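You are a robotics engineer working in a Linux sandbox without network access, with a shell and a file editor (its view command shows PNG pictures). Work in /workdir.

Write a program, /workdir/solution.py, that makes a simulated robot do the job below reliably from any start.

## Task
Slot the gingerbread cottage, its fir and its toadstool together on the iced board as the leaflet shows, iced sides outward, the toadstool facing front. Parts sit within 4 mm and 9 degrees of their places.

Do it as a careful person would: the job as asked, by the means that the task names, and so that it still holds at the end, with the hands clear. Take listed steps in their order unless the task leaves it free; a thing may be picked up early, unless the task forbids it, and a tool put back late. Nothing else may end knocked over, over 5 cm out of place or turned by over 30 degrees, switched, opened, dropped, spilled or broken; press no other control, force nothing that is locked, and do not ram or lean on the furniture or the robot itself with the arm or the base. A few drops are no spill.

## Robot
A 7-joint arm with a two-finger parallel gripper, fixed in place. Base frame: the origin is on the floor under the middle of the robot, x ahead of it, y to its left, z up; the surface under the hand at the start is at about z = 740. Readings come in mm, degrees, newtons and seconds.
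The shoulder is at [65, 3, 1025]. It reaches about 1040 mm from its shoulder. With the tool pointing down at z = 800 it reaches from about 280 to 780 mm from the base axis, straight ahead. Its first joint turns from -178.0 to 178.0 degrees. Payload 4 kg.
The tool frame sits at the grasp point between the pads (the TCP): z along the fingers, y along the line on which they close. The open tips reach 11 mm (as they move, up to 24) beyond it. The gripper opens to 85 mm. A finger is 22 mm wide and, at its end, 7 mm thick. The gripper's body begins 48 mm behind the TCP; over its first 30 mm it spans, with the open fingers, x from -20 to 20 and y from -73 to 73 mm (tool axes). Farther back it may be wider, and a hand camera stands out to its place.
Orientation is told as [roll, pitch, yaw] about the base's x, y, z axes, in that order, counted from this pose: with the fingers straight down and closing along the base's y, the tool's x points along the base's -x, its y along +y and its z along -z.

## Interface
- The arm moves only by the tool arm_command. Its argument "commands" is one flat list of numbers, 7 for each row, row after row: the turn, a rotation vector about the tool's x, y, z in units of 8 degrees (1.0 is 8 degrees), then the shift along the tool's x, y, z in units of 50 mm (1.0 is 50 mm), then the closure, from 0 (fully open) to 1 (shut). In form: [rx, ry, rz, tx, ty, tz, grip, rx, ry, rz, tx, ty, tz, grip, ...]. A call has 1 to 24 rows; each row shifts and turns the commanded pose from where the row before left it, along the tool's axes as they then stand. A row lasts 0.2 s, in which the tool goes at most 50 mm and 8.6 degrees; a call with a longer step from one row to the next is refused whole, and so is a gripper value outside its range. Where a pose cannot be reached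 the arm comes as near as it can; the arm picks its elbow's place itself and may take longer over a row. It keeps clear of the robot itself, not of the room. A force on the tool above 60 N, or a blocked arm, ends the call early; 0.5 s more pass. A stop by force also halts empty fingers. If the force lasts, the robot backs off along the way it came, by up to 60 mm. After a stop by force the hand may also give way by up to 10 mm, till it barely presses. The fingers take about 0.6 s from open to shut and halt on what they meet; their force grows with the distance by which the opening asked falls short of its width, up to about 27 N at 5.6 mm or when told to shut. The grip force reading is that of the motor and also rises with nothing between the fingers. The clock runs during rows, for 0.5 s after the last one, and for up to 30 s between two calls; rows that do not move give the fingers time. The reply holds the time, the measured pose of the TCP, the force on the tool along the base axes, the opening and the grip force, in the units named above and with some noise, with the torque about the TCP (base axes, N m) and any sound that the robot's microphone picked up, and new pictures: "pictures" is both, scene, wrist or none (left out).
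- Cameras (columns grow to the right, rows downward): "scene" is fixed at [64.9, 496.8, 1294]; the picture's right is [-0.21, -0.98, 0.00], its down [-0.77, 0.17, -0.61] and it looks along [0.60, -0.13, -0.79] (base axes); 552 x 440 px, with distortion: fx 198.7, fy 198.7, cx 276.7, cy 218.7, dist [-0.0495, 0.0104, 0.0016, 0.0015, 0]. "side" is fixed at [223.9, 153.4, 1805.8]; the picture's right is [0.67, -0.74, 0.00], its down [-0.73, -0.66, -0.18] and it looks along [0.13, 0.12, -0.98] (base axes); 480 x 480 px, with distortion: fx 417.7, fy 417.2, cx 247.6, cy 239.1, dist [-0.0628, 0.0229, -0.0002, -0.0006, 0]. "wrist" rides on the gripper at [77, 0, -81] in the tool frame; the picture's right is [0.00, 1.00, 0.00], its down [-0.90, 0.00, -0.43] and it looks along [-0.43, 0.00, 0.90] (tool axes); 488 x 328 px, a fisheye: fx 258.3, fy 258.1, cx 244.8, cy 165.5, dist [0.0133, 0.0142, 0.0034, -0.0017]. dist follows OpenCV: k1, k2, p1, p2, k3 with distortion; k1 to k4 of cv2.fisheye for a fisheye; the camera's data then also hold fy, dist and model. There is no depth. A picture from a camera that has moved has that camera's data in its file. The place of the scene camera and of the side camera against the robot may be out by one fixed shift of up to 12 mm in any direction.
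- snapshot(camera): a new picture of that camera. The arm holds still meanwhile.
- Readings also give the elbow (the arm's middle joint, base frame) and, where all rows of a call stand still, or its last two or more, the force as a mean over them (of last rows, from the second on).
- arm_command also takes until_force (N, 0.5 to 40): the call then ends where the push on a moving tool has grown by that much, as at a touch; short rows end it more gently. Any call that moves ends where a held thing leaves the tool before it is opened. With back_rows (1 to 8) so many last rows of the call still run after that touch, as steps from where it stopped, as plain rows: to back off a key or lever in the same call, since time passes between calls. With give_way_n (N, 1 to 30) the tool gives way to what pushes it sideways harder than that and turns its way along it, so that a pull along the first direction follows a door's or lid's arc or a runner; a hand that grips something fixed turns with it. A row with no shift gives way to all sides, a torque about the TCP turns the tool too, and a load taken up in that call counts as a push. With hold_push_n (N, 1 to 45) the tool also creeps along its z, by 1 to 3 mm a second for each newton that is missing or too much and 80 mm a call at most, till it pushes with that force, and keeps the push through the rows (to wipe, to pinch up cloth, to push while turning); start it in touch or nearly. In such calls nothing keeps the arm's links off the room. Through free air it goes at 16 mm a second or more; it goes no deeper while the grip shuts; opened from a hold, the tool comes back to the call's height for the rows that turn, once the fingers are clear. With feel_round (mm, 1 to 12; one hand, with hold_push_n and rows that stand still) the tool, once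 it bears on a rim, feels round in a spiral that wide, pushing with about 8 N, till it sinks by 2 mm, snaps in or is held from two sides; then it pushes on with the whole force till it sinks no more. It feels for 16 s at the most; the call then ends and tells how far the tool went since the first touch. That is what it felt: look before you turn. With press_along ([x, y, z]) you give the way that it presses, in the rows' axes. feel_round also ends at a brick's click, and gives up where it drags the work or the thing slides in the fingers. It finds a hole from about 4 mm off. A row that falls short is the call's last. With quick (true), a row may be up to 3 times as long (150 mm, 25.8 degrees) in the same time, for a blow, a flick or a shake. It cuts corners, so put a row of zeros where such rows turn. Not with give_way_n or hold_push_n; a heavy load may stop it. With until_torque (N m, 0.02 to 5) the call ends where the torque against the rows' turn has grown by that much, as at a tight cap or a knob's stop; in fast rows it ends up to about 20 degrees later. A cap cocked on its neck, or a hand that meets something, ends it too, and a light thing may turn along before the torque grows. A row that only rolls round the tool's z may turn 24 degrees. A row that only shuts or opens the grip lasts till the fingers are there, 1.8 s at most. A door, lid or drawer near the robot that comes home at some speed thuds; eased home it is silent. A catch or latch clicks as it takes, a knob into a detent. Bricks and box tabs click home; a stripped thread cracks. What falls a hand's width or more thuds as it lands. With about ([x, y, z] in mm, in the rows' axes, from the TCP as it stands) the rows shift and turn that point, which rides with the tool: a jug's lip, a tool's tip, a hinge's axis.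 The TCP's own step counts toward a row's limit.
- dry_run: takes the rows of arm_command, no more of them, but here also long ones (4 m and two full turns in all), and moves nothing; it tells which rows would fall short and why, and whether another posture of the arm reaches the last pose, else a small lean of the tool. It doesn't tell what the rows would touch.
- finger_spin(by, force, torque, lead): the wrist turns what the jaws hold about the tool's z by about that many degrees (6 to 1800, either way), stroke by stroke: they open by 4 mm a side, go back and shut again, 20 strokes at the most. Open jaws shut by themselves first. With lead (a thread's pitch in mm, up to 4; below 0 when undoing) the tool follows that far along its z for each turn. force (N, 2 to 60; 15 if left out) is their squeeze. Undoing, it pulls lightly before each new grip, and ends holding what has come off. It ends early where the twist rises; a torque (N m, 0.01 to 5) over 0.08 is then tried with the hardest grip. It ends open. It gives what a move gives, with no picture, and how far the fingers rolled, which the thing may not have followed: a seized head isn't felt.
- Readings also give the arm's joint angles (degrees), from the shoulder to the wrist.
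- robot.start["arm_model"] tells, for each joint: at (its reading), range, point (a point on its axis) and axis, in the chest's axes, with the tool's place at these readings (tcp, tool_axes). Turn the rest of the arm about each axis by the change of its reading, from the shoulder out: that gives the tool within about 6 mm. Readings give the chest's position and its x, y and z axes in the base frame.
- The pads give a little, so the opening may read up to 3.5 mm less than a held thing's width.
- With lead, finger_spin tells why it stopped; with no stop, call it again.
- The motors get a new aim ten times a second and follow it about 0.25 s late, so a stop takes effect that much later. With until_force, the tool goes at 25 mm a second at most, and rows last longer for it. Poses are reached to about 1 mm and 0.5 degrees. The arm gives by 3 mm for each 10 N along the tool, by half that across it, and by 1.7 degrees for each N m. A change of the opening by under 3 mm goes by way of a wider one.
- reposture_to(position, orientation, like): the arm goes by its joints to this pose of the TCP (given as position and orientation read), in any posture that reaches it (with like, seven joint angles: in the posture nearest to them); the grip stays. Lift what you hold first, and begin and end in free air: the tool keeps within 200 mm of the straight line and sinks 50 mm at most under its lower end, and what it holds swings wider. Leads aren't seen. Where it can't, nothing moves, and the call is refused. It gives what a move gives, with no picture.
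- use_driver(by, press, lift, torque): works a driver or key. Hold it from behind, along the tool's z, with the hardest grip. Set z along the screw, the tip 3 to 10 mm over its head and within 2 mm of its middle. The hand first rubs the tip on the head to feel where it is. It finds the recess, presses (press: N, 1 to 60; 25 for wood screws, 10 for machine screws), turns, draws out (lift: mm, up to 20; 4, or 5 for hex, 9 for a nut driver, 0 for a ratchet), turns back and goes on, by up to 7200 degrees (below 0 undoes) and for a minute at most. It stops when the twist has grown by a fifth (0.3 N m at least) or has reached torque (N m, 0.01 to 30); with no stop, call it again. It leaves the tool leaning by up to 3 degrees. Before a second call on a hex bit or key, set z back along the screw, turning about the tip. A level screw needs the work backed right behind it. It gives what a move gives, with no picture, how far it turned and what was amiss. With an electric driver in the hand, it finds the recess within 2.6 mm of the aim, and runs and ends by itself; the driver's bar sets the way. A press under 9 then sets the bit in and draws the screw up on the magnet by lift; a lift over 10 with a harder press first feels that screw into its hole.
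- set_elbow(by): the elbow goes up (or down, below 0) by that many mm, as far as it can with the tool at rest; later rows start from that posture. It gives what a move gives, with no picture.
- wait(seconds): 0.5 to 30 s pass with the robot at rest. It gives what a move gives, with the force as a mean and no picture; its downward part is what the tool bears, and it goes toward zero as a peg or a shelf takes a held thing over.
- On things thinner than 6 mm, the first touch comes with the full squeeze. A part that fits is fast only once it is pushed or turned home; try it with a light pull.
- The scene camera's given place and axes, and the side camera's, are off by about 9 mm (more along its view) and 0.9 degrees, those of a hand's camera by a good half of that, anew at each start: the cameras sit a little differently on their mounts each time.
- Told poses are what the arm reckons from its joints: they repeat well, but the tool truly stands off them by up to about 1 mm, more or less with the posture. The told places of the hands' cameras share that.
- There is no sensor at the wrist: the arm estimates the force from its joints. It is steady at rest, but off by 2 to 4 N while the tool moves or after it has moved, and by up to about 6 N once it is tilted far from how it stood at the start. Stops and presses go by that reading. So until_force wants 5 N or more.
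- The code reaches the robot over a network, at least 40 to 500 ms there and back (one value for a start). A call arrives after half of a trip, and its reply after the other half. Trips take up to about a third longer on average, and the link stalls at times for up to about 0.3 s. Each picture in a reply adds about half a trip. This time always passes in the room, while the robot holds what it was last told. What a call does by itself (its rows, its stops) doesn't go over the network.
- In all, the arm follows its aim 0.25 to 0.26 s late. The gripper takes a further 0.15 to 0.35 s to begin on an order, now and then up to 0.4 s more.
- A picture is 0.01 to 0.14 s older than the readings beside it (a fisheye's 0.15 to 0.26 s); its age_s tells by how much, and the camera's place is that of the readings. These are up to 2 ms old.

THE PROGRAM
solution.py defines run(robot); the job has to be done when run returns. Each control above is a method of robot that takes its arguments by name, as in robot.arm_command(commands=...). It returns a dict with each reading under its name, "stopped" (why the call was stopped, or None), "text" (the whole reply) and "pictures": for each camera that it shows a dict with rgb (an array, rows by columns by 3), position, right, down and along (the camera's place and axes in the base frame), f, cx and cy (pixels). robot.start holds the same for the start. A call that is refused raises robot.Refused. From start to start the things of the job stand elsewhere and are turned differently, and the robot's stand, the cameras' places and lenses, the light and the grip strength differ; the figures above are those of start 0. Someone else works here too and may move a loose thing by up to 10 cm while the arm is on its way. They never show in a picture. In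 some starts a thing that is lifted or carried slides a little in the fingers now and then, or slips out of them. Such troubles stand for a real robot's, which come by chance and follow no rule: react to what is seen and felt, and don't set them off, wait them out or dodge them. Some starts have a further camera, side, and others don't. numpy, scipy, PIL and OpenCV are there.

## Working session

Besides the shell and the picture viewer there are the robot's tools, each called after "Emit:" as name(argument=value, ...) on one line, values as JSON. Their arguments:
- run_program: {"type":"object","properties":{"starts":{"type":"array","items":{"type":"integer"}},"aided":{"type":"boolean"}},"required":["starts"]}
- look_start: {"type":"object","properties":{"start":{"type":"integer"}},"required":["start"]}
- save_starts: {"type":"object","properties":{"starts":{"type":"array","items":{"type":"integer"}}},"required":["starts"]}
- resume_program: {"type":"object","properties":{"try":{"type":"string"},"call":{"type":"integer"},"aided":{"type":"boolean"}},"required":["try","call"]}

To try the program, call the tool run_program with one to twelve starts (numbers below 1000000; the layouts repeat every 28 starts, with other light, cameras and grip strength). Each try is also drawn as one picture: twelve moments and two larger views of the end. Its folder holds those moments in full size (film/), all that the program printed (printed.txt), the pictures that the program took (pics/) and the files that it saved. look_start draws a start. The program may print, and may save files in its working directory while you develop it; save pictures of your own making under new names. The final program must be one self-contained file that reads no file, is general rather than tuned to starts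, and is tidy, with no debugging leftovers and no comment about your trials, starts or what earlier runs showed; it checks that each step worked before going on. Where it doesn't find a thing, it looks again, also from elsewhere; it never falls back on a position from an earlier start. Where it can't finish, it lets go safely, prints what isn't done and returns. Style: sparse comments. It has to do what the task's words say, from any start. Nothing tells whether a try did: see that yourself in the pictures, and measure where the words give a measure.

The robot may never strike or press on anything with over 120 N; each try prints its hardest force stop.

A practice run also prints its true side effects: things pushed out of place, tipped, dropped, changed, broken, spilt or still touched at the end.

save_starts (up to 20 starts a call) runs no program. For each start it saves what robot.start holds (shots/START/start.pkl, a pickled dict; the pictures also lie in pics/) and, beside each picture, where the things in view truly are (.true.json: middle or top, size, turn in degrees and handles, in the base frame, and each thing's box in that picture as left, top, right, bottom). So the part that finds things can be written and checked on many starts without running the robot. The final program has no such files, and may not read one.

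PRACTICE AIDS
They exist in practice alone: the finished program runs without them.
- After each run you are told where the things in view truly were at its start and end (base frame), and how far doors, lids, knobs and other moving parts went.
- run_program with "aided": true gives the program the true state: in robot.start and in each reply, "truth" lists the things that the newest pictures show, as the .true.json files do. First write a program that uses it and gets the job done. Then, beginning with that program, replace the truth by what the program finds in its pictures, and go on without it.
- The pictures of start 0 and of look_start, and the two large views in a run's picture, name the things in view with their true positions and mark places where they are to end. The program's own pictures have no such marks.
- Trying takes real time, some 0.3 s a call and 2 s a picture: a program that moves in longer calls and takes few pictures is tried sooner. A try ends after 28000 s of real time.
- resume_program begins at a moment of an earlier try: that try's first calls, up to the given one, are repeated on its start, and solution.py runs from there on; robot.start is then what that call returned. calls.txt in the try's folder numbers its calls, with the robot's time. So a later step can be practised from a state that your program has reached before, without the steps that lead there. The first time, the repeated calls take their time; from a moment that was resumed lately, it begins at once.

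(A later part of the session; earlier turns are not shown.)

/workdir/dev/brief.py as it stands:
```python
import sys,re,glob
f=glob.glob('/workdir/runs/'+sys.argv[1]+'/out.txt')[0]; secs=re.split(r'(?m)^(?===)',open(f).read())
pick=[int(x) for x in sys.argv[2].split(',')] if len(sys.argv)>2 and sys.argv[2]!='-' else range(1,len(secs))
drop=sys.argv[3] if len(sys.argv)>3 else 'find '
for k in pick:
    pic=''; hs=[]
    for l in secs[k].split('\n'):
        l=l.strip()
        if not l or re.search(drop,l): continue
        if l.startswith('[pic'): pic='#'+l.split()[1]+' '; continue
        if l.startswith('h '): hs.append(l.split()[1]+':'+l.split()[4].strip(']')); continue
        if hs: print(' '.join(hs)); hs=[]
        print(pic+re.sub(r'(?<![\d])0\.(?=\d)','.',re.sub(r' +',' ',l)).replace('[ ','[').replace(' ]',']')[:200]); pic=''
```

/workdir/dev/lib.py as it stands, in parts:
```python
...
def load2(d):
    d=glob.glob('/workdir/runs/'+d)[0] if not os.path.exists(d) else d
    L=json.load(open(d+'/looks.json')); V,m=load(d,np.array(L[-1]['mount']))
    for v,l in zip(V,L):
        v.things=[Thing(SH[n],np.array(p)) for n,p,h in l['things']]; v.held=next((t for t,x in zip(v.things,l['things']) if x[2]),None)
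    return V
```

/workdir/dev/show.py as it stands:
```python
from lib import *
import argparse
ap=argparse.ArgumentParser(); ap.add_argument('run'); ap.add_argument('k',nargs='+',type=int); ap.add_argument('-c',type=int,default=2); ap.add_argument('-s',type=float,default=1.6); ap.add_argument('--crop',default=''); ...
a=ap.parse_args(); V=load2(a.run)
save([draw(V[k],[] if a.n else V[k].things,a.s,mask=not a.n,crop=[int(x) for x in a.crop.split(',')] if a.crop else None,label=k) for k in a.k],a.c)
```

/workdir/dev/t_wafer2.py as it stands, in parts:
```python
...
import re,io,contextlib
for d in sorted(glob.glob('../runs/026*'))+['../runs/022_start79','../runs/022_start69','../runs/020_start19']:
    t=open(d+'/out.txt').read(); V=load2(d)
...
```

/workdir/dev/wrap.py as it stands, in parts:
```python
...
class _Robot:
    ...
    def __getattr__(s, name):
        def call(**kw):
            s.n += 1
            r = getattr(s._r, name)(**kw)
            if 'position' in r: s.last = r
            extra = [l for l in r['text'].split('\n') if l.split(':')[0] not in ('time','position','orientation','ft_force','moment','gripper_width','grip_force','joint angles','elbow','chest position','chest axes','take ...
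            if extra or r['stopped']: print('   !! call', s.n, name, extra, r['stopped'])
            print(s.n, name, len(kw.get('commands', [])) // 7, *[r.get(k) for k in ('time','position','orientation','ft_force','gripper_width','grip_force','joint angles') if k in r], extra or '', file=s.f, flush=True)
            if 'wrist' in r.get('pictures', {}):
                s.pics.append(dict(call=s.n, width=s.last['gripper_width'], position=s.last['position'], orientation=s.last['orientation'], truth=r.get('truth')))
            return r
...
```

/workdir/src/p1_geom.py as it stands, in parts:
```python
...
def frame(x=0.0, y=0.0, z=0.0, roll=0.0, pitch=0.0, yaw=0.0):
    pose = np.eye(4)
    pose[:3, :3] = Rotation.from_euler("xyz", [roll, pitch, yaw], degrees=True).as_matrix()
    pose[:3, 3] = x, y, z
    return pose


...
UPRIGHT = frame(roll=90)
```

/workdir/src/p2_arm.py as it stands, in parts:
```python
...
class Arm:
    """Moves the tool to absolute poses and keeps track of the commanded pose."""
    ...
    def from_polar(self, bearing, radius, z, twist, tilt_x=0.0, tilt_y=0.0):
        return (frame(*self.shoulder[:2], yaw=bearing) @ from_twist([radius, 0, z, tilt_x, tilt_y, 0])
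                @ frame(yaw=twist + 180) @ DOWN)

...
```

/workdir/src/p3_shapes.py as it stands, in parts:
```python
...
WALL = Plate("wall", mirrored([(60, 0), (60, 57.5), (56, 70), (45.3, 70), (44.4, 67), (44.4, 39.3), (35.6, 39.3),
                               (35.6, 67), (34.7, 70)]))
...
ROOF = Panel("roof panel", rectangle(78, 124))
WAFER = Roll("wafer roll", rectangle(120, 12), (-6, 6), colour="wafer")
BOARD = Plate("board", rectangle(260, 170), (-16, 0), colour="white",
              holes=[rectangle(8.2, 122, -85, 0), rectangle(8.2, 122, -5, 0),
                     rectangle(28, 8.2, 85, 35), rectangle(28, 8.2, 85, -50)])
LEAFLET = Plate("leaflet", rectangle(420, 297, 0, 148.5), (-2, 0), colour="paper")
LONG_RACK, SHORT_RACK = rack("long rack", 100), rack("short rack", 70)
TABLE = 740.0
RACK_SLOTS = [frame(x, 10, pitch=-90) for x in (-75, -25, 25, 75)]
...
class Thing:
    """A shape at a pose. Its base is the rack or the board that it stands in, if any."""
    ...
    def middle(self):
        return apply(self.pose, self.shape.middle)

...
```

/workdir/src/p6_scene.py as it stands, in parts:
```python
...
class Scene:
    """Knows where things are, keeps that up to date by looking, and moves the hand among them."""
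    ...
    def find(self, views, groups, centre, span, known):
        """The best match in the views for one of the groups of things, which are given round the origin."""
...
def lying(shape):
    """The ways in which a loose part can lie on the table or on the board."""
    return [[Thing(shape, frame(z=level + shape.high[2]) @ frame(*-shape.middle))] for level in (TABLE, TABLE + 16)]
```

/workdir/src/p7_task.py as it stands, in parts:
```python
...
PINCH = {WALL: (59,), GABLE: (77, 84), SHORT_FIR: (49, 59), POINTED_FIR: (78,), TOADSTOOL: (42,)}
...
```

View /tmp/m.png

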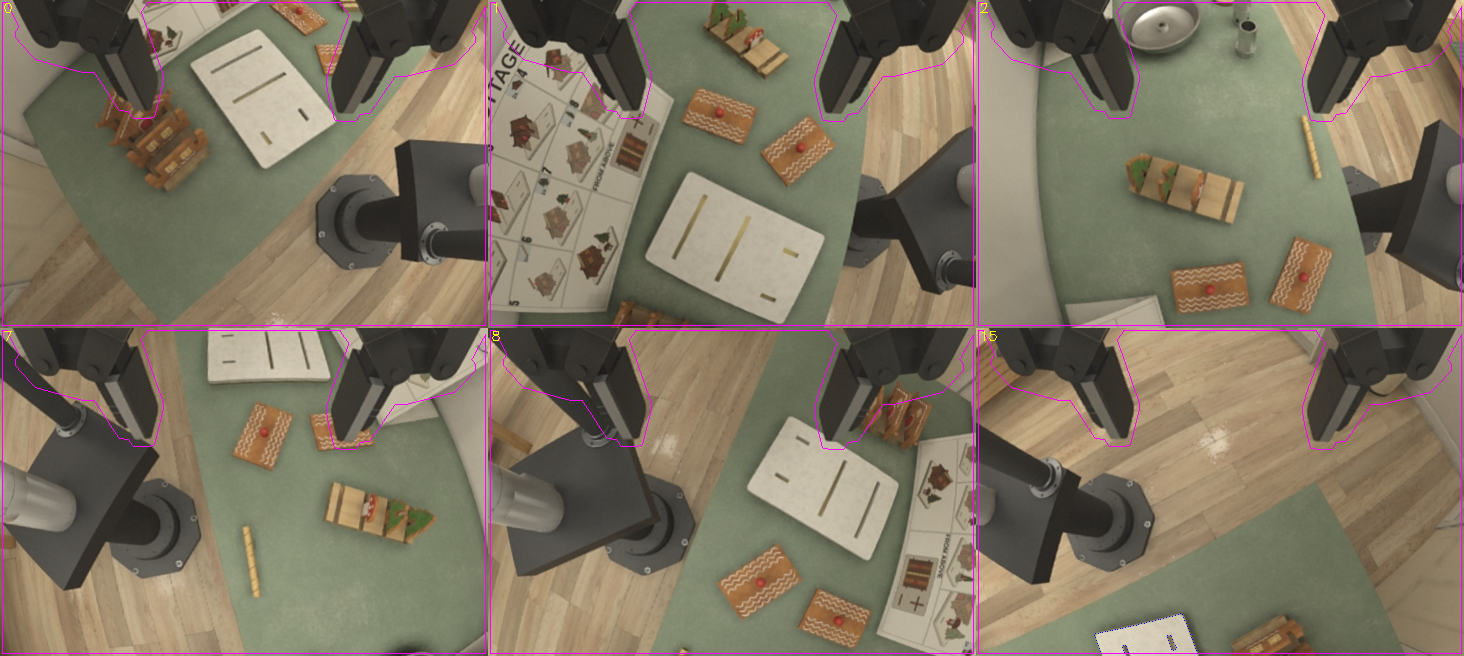

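```bash
cd /workdir && sed -i "s/'every row is in reach')/'every row is in reach','stops so far')/" dev/wrap.py; grep "find long\|stock" runs/030_start94/out.txt | cut -c1-250; head -4 runs/030_start94/calls.log | cut -c1-200; head -3 runs/030_start94/calls.txt | cut -c1-300; echo; for d in runs/029* runs/030*; do echo -n "${d:5} "; sed -n 1,2p $d/calls.log | sed 's/.*\] [0-9.]* [0-9.]* \[/[/' | cut -c1-60| tr '\n' ' '; grep "find long" $d/out.txt | head -4 | awk '{printf "%s/%s ",$(NF-1),$NF}'; echo; done
```

```text
   find long rack [161.91 709.97 750.15] 0.7 0.4
   find long rack [161.7  709.91 750.12] 0.7 0.38
   find long rack [ 957.62 -143.71  750.15] 0.7 0.35
   find long rack [ 957.58 -143.89  750.15] 0.7 0.33
   find long rack [ 959.82 -118.74  749.9 ] 0.67 0.37
   find long rack [ 959.78 -118.92  749.93] 0.67 0.38
   find long rack [ 990.69 -142.12  749.98] 0.66 0.32
   find long rack [ 990.69 -142.12  749.98] 0.66 0.31
   find long rack [ 950.35 -163.88  750.15] 0.66 0.26
   find long rack [ 950.35 -163.88  750.15] 0.66 0.26
   find long rack [ 912.99 -135.18  749.97] 0.66 0.27
   find long rack [ 912.98 -135.24  749.97] 0.66 0.26
   find long rack [ 949.94 -147.76  750.07] 0.7 0.28
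   find long rack [ 949.97 -147.75  750.07] 0.7 0.27
   find long rack [ 952.99 -121.64  750.08] 0.68 0.34
   find long rack [ 952.86 -121.66  750.07] 0.68 0.33
   find long rack [161.05 710.88 749.97] 0.67 0.47
   find long rack [162.36 709.51 749.89] 0.67 0.47
   find long rack [ 993.16 -134.93  750.12] 0.64 0.29
   find long rack [ 992.81 -135.57  750.13] 0.64 0.29
   find long rack [ 921.17 -137.49  750.12] 0.64 0.26
   find long rack [ 921.19 -137.5   750.12] 0.64 0.26
stock {(0, 'pointed fir'): 0.29, (0, 'toadstool'): 0.31, (0, 'short fir'): 0.21, (1, 'pointed fir'): 0.35, (1, 'toadstool'): 0.82, (1, 'short fir'): 0.29, (2, 'pointed fir'): 0.39, (2, 'toadstool'): 0.43, (2, 'short fir'): 0.76, (3, 'pointed fir'): 0
stock {(0, 'gable'): 0.19, (0, 'wall'): 0.36, (1, 'gable'): 0.24, (1, 'wall'): 0.4, (2, 'gable'): 0.41, (2, 'wall'): 0.26, (3, 'gable'): 0.34, (3, 'wall'): 0.38} [0.41 0.41 0.41 0.4 ]
   find long rack [ 96.74 685.99 749.45] 0.65 0.16
   find long rack [115.71 656.58 749.33] 0.62 0.18
   find long rack [ 77.54 706.48 749.75] 0.6 0.16
   find long rack [180.6  749.88 749.92] 0.59 0.17
   find long rack [129.6  684.09 749.57] 0.59 0.18
   find long rack [ 85.19 651.14 749.87] 0.58 0.15
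   find long rack [461.02 448.97 749.56] 0.73 0.25
   find long rack [328.62 335.82 749.82] 0.71 0.21
1 arm_command 1 1.3 [13.5, 375.9, 1089.9] [0.1, 0.0, 0.0] [-1.2, -0.9, -0.2] 85.2 0.1 [99.0, 9.0, 2.6, 88.5, -0.4, 82.4, 83.7] 
2 reposture_to 0 2.7 [12.3, 373.4, 1089.3] [-0.7, 0.4, 1.4] [-2.0, -0.9, -0.6] 85.2 0.1 [98.6, 9.2, 2.3, 88.3, -0.8, 83.1, 85.2] ['stops so far: 1', "stopped: the arm was blocked (arm near the robot's
3 arm_command 7 4.9 [59.6, 560.0, 1089.8] [-0.1, 12.0, 0.1] [-1.7, -2.1, -0.5] 85.2 0.1 [84.7, 36.6, 3.4, 47.9, -14.0, 97.1, 96.5] ['stops so far: 1']
4 snapshot 0 
1 1.3 s arm_command
2 2.7 s reposture_to
3 4.9 s arm_command

029_start59 [89.7, 20.9, -1.1, 72.3, 0.4, 86.7, 89.2]  [63.9, 23.2, 7.0, 69.0, -2.9, 88.1, 92.9]  0.69/0.79 0.69/0.76 0.6/0.38 0.6/0.38 
029_start68 [22.6, 27.3, 43.0, 68.4, -18.1, 90.8, -163.2]  [61.5, 23.3, 2.7, 68.9, -0.9, 88.0, 90.7]  0.67/0.71 0.67/0.7 0.64/0.48 0.64/0.52 
029_start77 [71.0, 17.4, -4.1, 77.6, 1.3, 84.8, 105.0]  [61.7, 23.2, 3.2, 69.1, -1.1, 87.8, 91.2]  0.68/0.37 0.68/0.36 0.67/0.79 0.67/0.79 
029_start89 [68.2, 22.4, -0.5, 70.1, 0.2, 87.4, 111.4]  [63.4, 23.3, 5.9, 68.9, -2.3, 88.1, 92.2]  0.72/0.28 0.72/0.27 0.7/0.33 0.7/0.3 
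029_start90 [0.1, 20.6, 38.4, 76.7, -12.6, 86.9, -142.8]  [62.2, 23.2, 3.6, 69.0, -1.2, 87.9, 91.2]  0.72/0.83 0.72/0.83 0.64/0.52 0.64/0.51 
029_start91 [-28.7, 25.6, 16.6, 66.0, -7.0, 89.3, -136.2]  [62.0, 23.0, 3.5, 69.4, -1.3, 87.6, 91.2]  0.67/0.66 0.67/0.66 0.63/0.41 0.63/0.41 
029_start92 [49.9, 17.4, -0.2, 77.4, 0.0, 85.2, 129.9]  [61.4, 23.3, 2.4, 68.9, -0.8, 87.9, 90.9]  0.69/0.34 0.69/0.34 0.67/0.28 0.67/0.28 
029_start93 [55.7, 18.1, -1.0, 76.6, 0.3, 85.2, 123.3]  [61.7, 23.2, 3.0, 69.0, -1.1, 87.9, 91.1]  0.72/0.39 0.72/0.39 0.69/0.37 0.69/0.37 
030_start100 [-24.3, 23.3, -64.9, 82.8, 21.0, 87.0, 140.2]  [62.2, 23.0, 3.8, 69.3, -1.4, 87.6, 91.4]  0.7/0.37 0.7/0.37 0.69/0.38 0.69/0.38 
030_start101 [82.0, 11.1, -23.5, 87.0, 4.5, 82.8, 74.3]  [62.0, 23.2, 3.6, 69.0, -1.4, 87.9, 91.5]  0.69/0.49 0.69/0.48 0.66/0.74 0.66/0.74 
030_start102 [120.6, -40.3, 76.6, 90.2, 39.5, 98.3, 139.0]  [62.6, 23.2, 4.2, 69.1, -1.4, 87.8, 91.5]  0.65/0.67 0.65/0.67 0.64/0.38 0.64/0.39 
030_start103 [31.5, 14.2, -12.4, 82.2, 3.0, 83.8, 136.2]  [61.1, 23.2, 2.1, 68.9, -0.8, 87.9, 90.9]  0.67/0.85 0.67/0.84 0.63/0.43 0.63/0.42 
030_start104 [67.7, 16.7, 0.1, 78.6, -0.1, 84.8, 112.4]  [63.7, 23.3, 6.4, 68.9, -2.5, 88.2, 92.4]  0.72/0.38 0.72/0.39 0.71/0.81 0.71/0.81 
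030_start105 [60.3, 14.0, -2.8, 82.3, 0.7, 83.6, 116.9]  [61.3, 23.5, 2.4, 68.6, -1.0, 88.2, 90.9]  0.69/0.34 0.69/0.34 0.67/0.29 0.67/0.29 
030_start94 [99.0, 9.0, 2.6, 88.5, -0.4, 82.4, 83.7]  [98.6, 9.2, 2.3, 88.3, -0.8, 83.1, 85.2] ['stops so far: 1', 0.7/0.4 0.7/0.38 0.7/0.35 0.7/0.33 
030_start95 [69.6, 17.2, -3.4, 77.8, 1.0, 84.9, 106.9]  [62.2, 23.2, 3.7, 69.0, -1.3, 87.9, 91.0]  0.68/0.86 0.68/0.86 0.62/0.4 0.62/0.43 
030_start96 [77.1, 18.2, -3.6, 76.3, 1.1, 85.4, 99.4]  [62.3, 23.1, 4.2, 69.2, -1.7, 87.7, 91.6]  0.71/0.8 0.71/0.8 0.69/0.47 0.69/0.48 
030_start97 [81.1, 16.7, -1.2, 78.5, 0.3, 84.7, 97.8]  [63.8, 23.3, 6.8, 68.9, -2.9, 88.0, 92.7]  0.67/0.72 0.67/0.72 0.62/0.37 0.62/0.36 
030_start98 [52.9, 18.5, -3.1, 75.9, 1.0, 85.5, 124.1]  [61.8, 23.2, 3.2, 68.9, -1.2, 88.0, 91.0]  0.7/0.29 0.7/0.29 0.68/0.64 0.68/0.64 
030_start99 [-18.6, 32.3, -54.5, 67.2, 25.7, 92.3, 149.8]  [62.2, 23.2, 3.8, 69.0, -1.3, 88.0, 91.2]  0.72/0.69 0.72/0.69 0.66/0.43 0.66/0.43 
```

```bash
cd /workdir/dev && export OMP_NUM_THREADS=1 && cat > t_find3.py <<'E'
from lib import *
import io,re,time
class FA:
    shoulder=np.array([65,3,1025.]); from_polar=Arm.from_polar
seen=set()
runs=sorted(sum((glob.glob('../runs/'+r+'*') for r in sys.argv[3:]),[]))[int(sys.argv[1])::int(sys.argv[2])]
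for d in runs:
    V=load2(d); sc=Scene(FA()); sc.mount[:]=V[0].mount; sc.overview=V[:9]; sc.things=[t for t in V[16].things if t.shape in (BOARD,LEAFLET)]
    true=V[min(len(V)-1,23)].things
    if d.endswith('t94'): true=[t for t in V[30].things if t.shape is not LONG_RACK]+[Thing(LONG_RACK,frame(153,720,740)@UPRIGHT),Thing(WAFER,frame(441,129,746))]
    pose=frame(z=TABLE)@UPRIGHT; out=[]; t0=time.time()
    for groups in ([[Thing(SHORT_RACK,pose)]],[[Thing(LONG_RACK,pose)]+[Thing(WALL,pose@s) for s in RACK_SLOTS]],lying(ROOF),lying(ROOF),lying(WAFER)):
        sh=groups[0][0].shape; f=io.StringIO()
        if sh is WAFER: sc.things+=[t for t in true if t.shape in PINCH]
        with contextlib.redirect_stdout(f): P=sc.find(sc.overview,groups,sc.arm.from_polar(30,380,0,0)[:3,3],720,sc.things)
        C=[(np.array(m[0].split(),float),float(m[1]),float(m[2])) for m in re.findall(r'\[(.*)\] (\S+) (\S+)',f.getvalue())]
        ok=lambda p:min([norm(t.middle[:2]-p[:2]) for t in true if t.shape is sh])<5
        good=max([(c[1]+c[2],c[1],c[2],i) for i,c in enumerate(C) if ok(c[0])],default=(0,0,0,-1)); bad=max([(c[1]+c[2],c[1],c[2]) for c in C if not ok(c[0])],default=(0,0,0))
        if P: sc.things.append(Thing(sh,P[0]))
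        out.append('%s%2.0f/%2.0f#%-2d %2.0f/%2.0f'%(' ' if P and ok(sc.things[-1].middle) else '!',100*good[1],99*good[2],good[3],100*bad[1],99*bad[2]))
    print('%-12s'%d[8:],' |'.join(out),round(time.time()-t0),flush=True)
E
(python t_find3.py 0 2 026 029_start9 030 > /tmp/a.txt & python t_find3.py 1 2 026 029_start9 030 > /tmp/b.txt; wait); cat /tmp/a.txt /tmp/b.txt
```

```text
026_start59   82/89#0  74/63 | 69/76#1  57/55 | 88/93#0  61/36 | 87/81#0  61/36 | 94/94#0  82/61 27
026_start77   85/82#0  78/62 | 67/72#3  69/41 | 85/85#0  71/48 | 81/81#0  71/48 | 82/91#2  73/73 23
026_start84   82/86#0  76/63 | 69/67#0  60/34 | 85/81#1  61/54 | 86/75#0  61/54 | 96/99#0  83/68 22
026_start87   82/91#0  75/67 | 64/80#1  57/44 | 90/95#0  62/53 | 89/88#0  62/53 | 92/97#0  79/70 23
029_start90   88/78#0  77/51 | 72/79#1  61/58 | 86/89#1   0/ 0 | 87/76#0   0/ 0 | 96/93#0  84/60 25
029_start92   86/71#0  79/47 |! 0/ 0#-1 65/37 | 84/87#1  75/38 | 84/81#0  75/38 | 94/98#0  82/61 28
030_start100  84/82#0  76/61 | 68/86#5  64/50 | 87/86#0  74/44 | 87/84#0  74/44 | 94/87#0  84/68 29
030_start102  84/72#0  72/59 | 65/75#1  58/51 | 88/87#0  78/55 | 85/80#0  78/55 | 95/98#0  82/59 28
030_start104  85/85#0  77/67 | 71/83#3  71/48 | 90/87#0  71/50 | 89/84#0  71/50 | 94/87#0  79/71 27
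030_start94   79/80#0  73/56 |! 0/ 0#-1 71/39 | 88/87#0  73/45 | 87/84#0  73/45 | 96/98#0  84/65 28
030_start96   82/88#0  73/63 | 71/76#1  69/49 | 91/86#0   0/ 0 | 91/85#0   0/ 0 | 94/87#0  79/80 27
030_start98   73/58#1  76/53 | 68/63#3  71/30 | 91/79#1  73/25 | 91/79#0  73/25 | 80/66#0  67/68 28
026_start68   83/82#0  75/63 | 68/77#1  66/53 | 86/86#1   0/ 0 | 87/84#0   0/ 0 | 93/90#0  83/61 27
026_start78   83/78#0  77/58 | 69/59#5  70/45 | 86/79#0  73/50 | 86/75#0  73/50 | 93/97#0  81/69 23
026_start86   79/80#0  73/60 | 71/86#1  67/49 | 91/88#1  72/44 | 92/85#0  72/44 | 98/92#0  84/63 23
026_start89   83/85#0  75/60 | 67/79#7  67/38 | 86/90#1  75/35 | 86/89#0  75/35 | 97/93#0  86/63 23
029_start91   82/82#0  75/61 | 67/65#1  61/55 | 85/90#1  65/38 | 85/78#0  65/38 | 69/96#0  66/63 25
029_start93   84/80#0  76/59 | 67/71#7  72/40 | 82/79#1  72/46 | 82/73#0  72/46 | 91/92#0  79/70 28
030_start101  85/81#0  75/62 | 66/75#4  70/44 | 87/86#0  75/45 | 86/81#0  75/45 | 94/93#0  83/66 29
030_start103  85/88#0  78/59 | 67/84#1  63/50 | 88/88#1  62/35 | 88/88#0  62/35 | 87/98#0  78/79 28
030_start105  86/87#0  78/61 | 64/78#4  67/38 | 84/96#1  71/54 | 86/81#0  71/54 | 77/93#0  74/76 27
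030_start95   83/80#0  77/56 | 68/83#1  63/43 | 88/87#1  75/52 | 88/84#0  75/52 | 90/95#0  80/65 27
030_start97   83/86#0  73/64 | 68/68#1  58/48 | 86/84#0  68/61 | 83/83#0  68/61 | 93/72#0  82/64 28
030_start99   78/69#0  69/49 | 72/66#1  61/49 | 86/78#0  67/56 | 83/79#0  67/56 | 95/73#1  80/60 28
```

```bash
cd /workdir && export OMP_NUM_THREADS=1; grep -m1 "TROUBLE" runs/030_start102/out.txt; python dev/brief.py 030_start102 7,10 | cut -c1-170; grep -m1 -B3 "row's line" runs/030_start102/calls.log | cut -c1-160; cd dev; python show.py 030_start102 76 77 78 -c 3 -s 1
```

```text
   TROUBLE stopped in row 4: the force on the tool changed by as much as was asked; the commanded pose now lies on the row's line, as far along as the tool got
== wafer roll call 256
#78 plan 25.1 pick [-3. 512. 765. -67. -12. 30.] put [54. 404. 885. 86. 0. 6.]
#79 refit wafer roll 1 .99 [1.19 -.36 -.33 0. 1.14 -.13]
refit wafer roll 3 .93 [-1.16 .18 -.04 -0. -.87 .11]
settle 2 [.29 .34 .54]
!! call 265 arm_command ["stopped in row 4: the force on the tool changed by as much as was asked; the commanded pose now lies on the row's line, as far along as the tool
TROUBLE stopped in row 4: the force on the tool changed by as much as was asked; the commanded pose now lies on the row's line, as far along as the tool got
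== wafer roll call 283
#87 plan 1.8 pick [-3. 504. 767. -67. -2. 6.] put [54. 401. 883. -94. -0. 0.]
#88 refit wafer roll 1 1.0 [.17 -0. -.23 -0. .81 .26]
refit wafer roll 3 .95 [.14 .02 -.12 -0. -.05 -0.]
settle 1 [-.29 .44 .38]
squeeze 11.4 12.5 1.1 1.9
squeeze 11.4 12.5 1.6 1.3
squeeze 11.35 12.5 2.3 1.8
#90 base board .95 [-.06 .15 .08 .04 -.01 -.01]
gauge .82 [.12 .02 -.1 -.06 .12 -.01] 12.5 1.7
#91 base board .93 [-0. -.21 -.01 .07 0. -.03]
settle 1 [-.11 .23 .34]
#93 base board .96 [.05 -.1 .15 -.03 -.05 .07]
refit wafer roll 2 .88 [.67 -.13 -.12 0. .02 -.45]
RESULT wafer roll [.69 .45] [.67 -.13 -.12 0. .02 -.45]
262 snapshot 0 
263 arm_command 5 540.5 [586.5, -17.5, 790.0] [32.7, 0.0, 110.3] [2.5, 1.3, 2.5] 25.2 0.1 [13.6, 71.5, 33.6, 44.0, -17.4, 99.8, -60.7] 
264 arm_command 5 542.4 [586.5, -17.0, 789.6] [32.4, 0.1, 110.2] [0.3, -1.5, -0.9] 25.2 0.0 [13.8, 71.3, 33.5, 44.5, -17.4, 99.3, -60.9] 
265 arm_command 4 544.8 [574.7, -21.5, 769.8] [32.0, 0.1, 110.3] [1.9, -1.4, 1.6] 25.2 0.0 [15.1, 70.9, 34.8, 50.5, -18.6, 94.2, -59.2] ["stopped in row 4: the 
```

View /tmp/m.png

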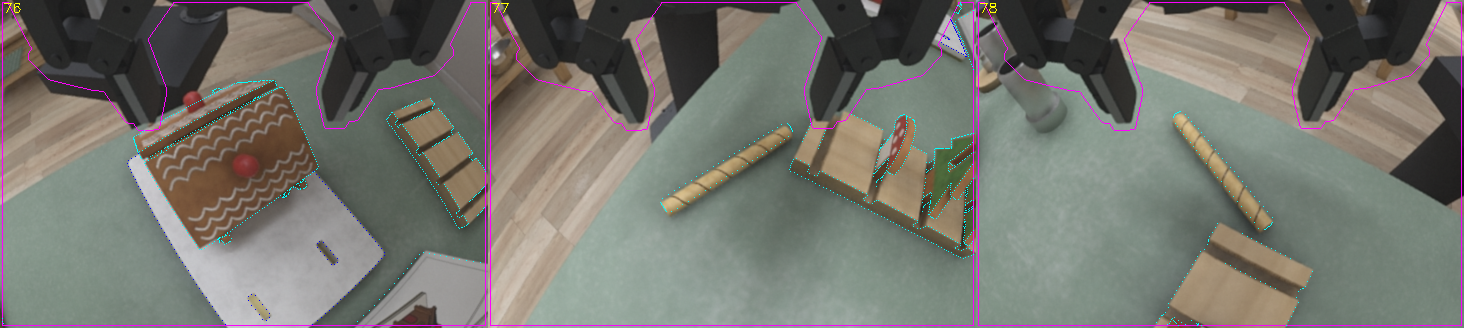

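```bash
cd /workdir && export OMP_NUM_THREADS=1; python dev/brief.py 030_start104 6,7,8,9,10 | cut -c1-170; python dev/brief.py 030_start98 7,11 | cut -c1-170; grep calibrate runs/030*/out.txt | cut -c1-130; cd dev; python show.py 030_start104 77 78 79 80 81 82 83 84 87 -c 3 -s 1
```

```text
== roof panel call 225
#70 plan 3.9 pick [34. 528. 775. 82. 10. -2.] put [69. 497. 857. -38. 19. 24.]
#71 refit roof panel 1 .9 [.49 -.13 -.28 -.07 -.01 .25]
refit roof panel 3 .86 [-.38 .09 .02 -.09 .12 -.28]
settle 1 [-.16 -.33 -.45]
squeeze 13.8 16.5 4.8 5.2
#73 base board .94 [.07 -.19 -.09 .01 -.02 .03]
gauge .97 [.01 .01 .82 -.41 -.39 -.09] 16.5 4.8
#74 base board .98 [-.16 .09 .06 .02 .01 .03]
settle 1 [-.53 -.33 -.92]
#76 base board .96 [-.47 .86 -.56 -.01 .15 .05]
refit roof panel 2 .92 [-.37 -1.23 -1.33 .15 -.07 .19]
RESULT roof panel [1.85 .25] [-.37 -1.23 -1.33 .15 -.07 .19]
== wafer roll call 250
#78 plan 2.1 pick [48. 572. 767. -8. -6. 1.] put [73. 457. 883. 48. 0. 0.]
#79 refit wafer roll 1 .93 [1.52 .06 -.24 0. 1.05 .16]
refit wafer roll 3 .89 [.04 -.03 -.1 0. .04 -.08]
settle 1 [.77 .08 -.44]
squeeze 11.4 12.3 1.8 2.2
#81 base board .96 [.81 -.67 .08 .02 -.01 -.12]
gauge .66 [-.31 .2 -.41 -.87 .52 .75] 12.3 2.2
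#82 base board .96 [.03 -.01 .2 .02 -.03 .04]
settle 2 [.02 -.17 -.68]
#84 base board .95 [-.23 .06 -.03 -0. .01 -.03]
refit wafer roll 2 .61 [1.45 .07 .15 0. .06 .1]
refit wafer roll 2 .74 [1.58 -.1 2.57 0. -1.76 .45]
RESULT wafer roll [3.01 1.81] [1.58 -.1 2.57 -0. -1.76 .45]
TROUBLE the wafer roll does not sit in its place
== wafer roll call 277
#86 base board .94 [-.27 -.19 .1 -.01 -.05 .02]
refit wafer roll 2 .53 [-1.12 .02 -.21 -0. .07 -.16]
refit wafer roll 2 .73 [-1.31 .96 -1.43 -0. .48 -1.02]
plan 3.4 pick [73. 456. 885. 47. 1. -1.] put [73. 457. 883. 48. 0. 0.]
#87 refit wafer roll 1 .43 [1.41 -.01 -0. -0. -0. -0.]
TROUBLE the wafer roll has moved
== wafer roll call 284
#89 base board .95 [-.03 .26 -.16 -.01 .02 -.03]
refit wafer roll 2 .71 [.9 -.66 .28 0. .03 -.08]
plan 3.4 pick [73. 457. 885. 47. 1. -1.] put [73. 457. 883. 48. -0. 0.]
#90 refit wafer roll 1 .65 [.1 -.03 0. 0. 0. -0.]
refit wafer roll 3 .72 [.01 -.18 .05 -0. .02 -.01]
settle 2 [-.12 -.42 -.56]
!! call 294 arm_command ['heard: crash', 'stopped in row 2: the held thing left the tool; the commanded pose is now the measured one'] stopped in row 2: the held thing le
TROUBLE stopped in row 2: the held thing left the tool; the commanded pose is now the measured one
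== wafer roll call 295
#92 base board .97 [.1 -.01 -.03 .02 -0. .06]
refit wafer roll 2 .73 [10.9 .79 .4 0. .22 -.02]
plan 3.0 pick [74. 464. 885. 46. 1. -1.] put [73. 457. 883. 48. -0. 0.]
#93 refit wafer roll 1 .32 [-4.38 .02 -0. 0. -0. -0.]
TROUBLE the wafer roll has moved
== wafer roll call 238
#78 plan 3.6 pick [7. 553. 766. 34. 13. 9.] put [57. 441. 884. -76. -0. 0.]
#79 refit wafer roll 1 .99 [.55 .08 -.11 0. .59 .28]
refit wafer roll 3 .97 [-.43 -.06 .11 -0. -.37 -.16]
settle 0 [-.33 -.42 -.48]
squeeze 11.4 12.4 3.2 3.4
#81 base board .96 [.48 .31 -.01 .05 -.02 .01]
gauge .8 [-1.63 .17 -.34 -.83 .19 -.31] 12.4 3.4
#82 base board .93 [-.06 -.05 -.19 .06 -0. -.02]
settle 1 [.14 -.13 -1.07]
#84 base board .96 [-.7 -.24 .32 .01 -.07 .01]
refit wafer roll 2 .57 [-2.14 .31 .24 -0. .06 -.21]
refit wafer roll 2 .66 [-1.43 .58 .27 0. 1.06 .07]
RESULT wafer roll [1.57 1.06] [-1.43 .58 .27 0. 1.06 .07]
== inspect call 376
#117 base board .94 [-.57 .36 -.13 -.04 -.08 .06]
refit wall 3 .85 [.18 .01 -1.15 .2 -.14 -.03]
RESULT wall [.89 .29] [.05 -.74 -.59 .2 -.13 -.16]
refit wall 3 .9 [.14 .01 -.41 .02 -.68 -.04]
RESULT wall [1.02 .64] [.48 -.61 -.54 -.1 -.62 -.11]
refit gable 3 .71 [.8 -.11 -.03 .37 .48 .12]
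RESULT gable [1.6 .66] [-.06 -1.53 -.08 .47 .31 .34]
refit gable 3 .57 [.08 -.2 -.27 .55 -.19 -.05]
#119 base board .87 [.13 .56 .06 -.06 -.02 -.07]
refit gable 2 .76 [.02 -.9 -.6 .48 -.09 0.]
RESULT gable [.92 .49] [.02 -.9 -.6 .48 -.09 0.]
refit roof panel 3 .71 [-1.63 .77 .05 -.11 -.57 .09]
RESULT roof panel [1.23 .66] [-1. .57 -.43 -.28 -.55 .21]
refit roof panel 3 .76 [-.63 -.71 -.01 .47 -.3 .32]
RESULT roof panel [1.31 .87] [-.84 -.19 -.99 .21 -.72 .45]
refit wafer roll 3 .65 [-1.44 .33 .03 -0. -.04 -0.]
RESULT wafer roll [3.03 1.02] [-2.87 .91 .33 -0. 1.01 .06]
#121 base board .94 [-.39 -.24 .06 -.01 -.01 .09]
refit wafer roll 2 .68 [-2.29 .16 -.08 0. .08 -.02]
RESULT wafer roll [2.3 .08] [-2.29 .16 -.08 0. .08 -.02]
refit short fir 3 .73 [.66 -.19 .51 .34 -.38 -.21]
RESULT short fir [1.42 1.04] [.09 -1.15 .28 .78 -.66 -.21]
refit pointed fir 3 .65 [-.13 -.02 1.22 -.45 .29 -.08]
RESULT pointed fir [1.12 .25] [-.22 -.92 -.44 -.13 .17 .13]
refit toadstool 3 .82 [.35 -.13 -.37 1.01 .15 .01]
RESULT toadstool [1.88 .22] [-.98 -1.5 .48 .14 -.17 .04]
All parts are in place.
cpu 55 pics 122
runs/030_start100/out.txt:calibrate 6 [ 2.49 -0.19 -3.37 -0.66 -0.21  0.25 -2.04  3.16  2.57 -0.21  0.21] 0.916583912611718
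runs/030_start101/out.txt:calibrate 6 [-5.69 -0.42 -0.19 -0.49 -0.09 -0.17  1.2   7.56  0.12  0.15  0.19] 0.9690721649484536
runs/030_start102/out.txt:calibrate 6 [ 0.01  1.29 -9.88 -0.25 -0.16  0.55  0.19 -0.19  9.2  -0.61  0.25] 0.9622641509433962
runs/030_start103/out.txt:calibrate 6 [-3.31  3.01 -0.22  0.42  0.17 -0.62  4.34  0.75  1.45  0.61  0.18] 0.9447368421052632
runs/030_start104/out.txt:calibrate 6 [-4.75  0.05 -6.52 -0.25 -0.05 -0.03 -4.41 -3.44  5.93  0.02  0.17] 0.9573426573426573
runs/030_start105/out.txt:calibrate 6 [ 0.69  1.88  4.    0.46  0.22  0.06  1.74 -1.85 -4.95 -0.02  0.2 ] 0.9596774193548387
runs/030_start94/out.txt:calibrate 6 [-0.59 -1.38  0.12 -0.14  0.45 -0.85 -0.2  -0.48 -0.74  0.93  0.24] 0.9567411679884643
runs/030_start95/out.txt:calibrate 6 [-0.95  0.42  4.31  0.06 -0.08  0.61 -0.08  1.88 -4.87 -0.54  0.16] 0.9436485195797517
runs/030_start96/out.txt:calibrate 6 [-3.93  4.55  7.11 -0.23  0.11 -0.06  2.47  8.45 -5.56  0.07  0.1 ] 0.9570552147239264
runs/030_start97/out.txt:calibrate 6 [ 0.74 -0.15  1.24  0.22 -0.14  0.1   0.38 -0.24 -2.28 -0.1   0.22] 0.9547432550043516
runs/030_start98/out.txt:calibrate 6 [-1.6  -2.61 -9.46  0.02 -0.49  0.03  5.18 -6.72  7.53 -0.19  0.39] 0.9162826420890937
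runs/030_start99/out.txt:calibrate 6 [ 0.66 -2.15 -2.88 -0.66 -0.81 -0.1   4.2   6.29  3.22 -0.09  0.23] 0.9171641791044776
```

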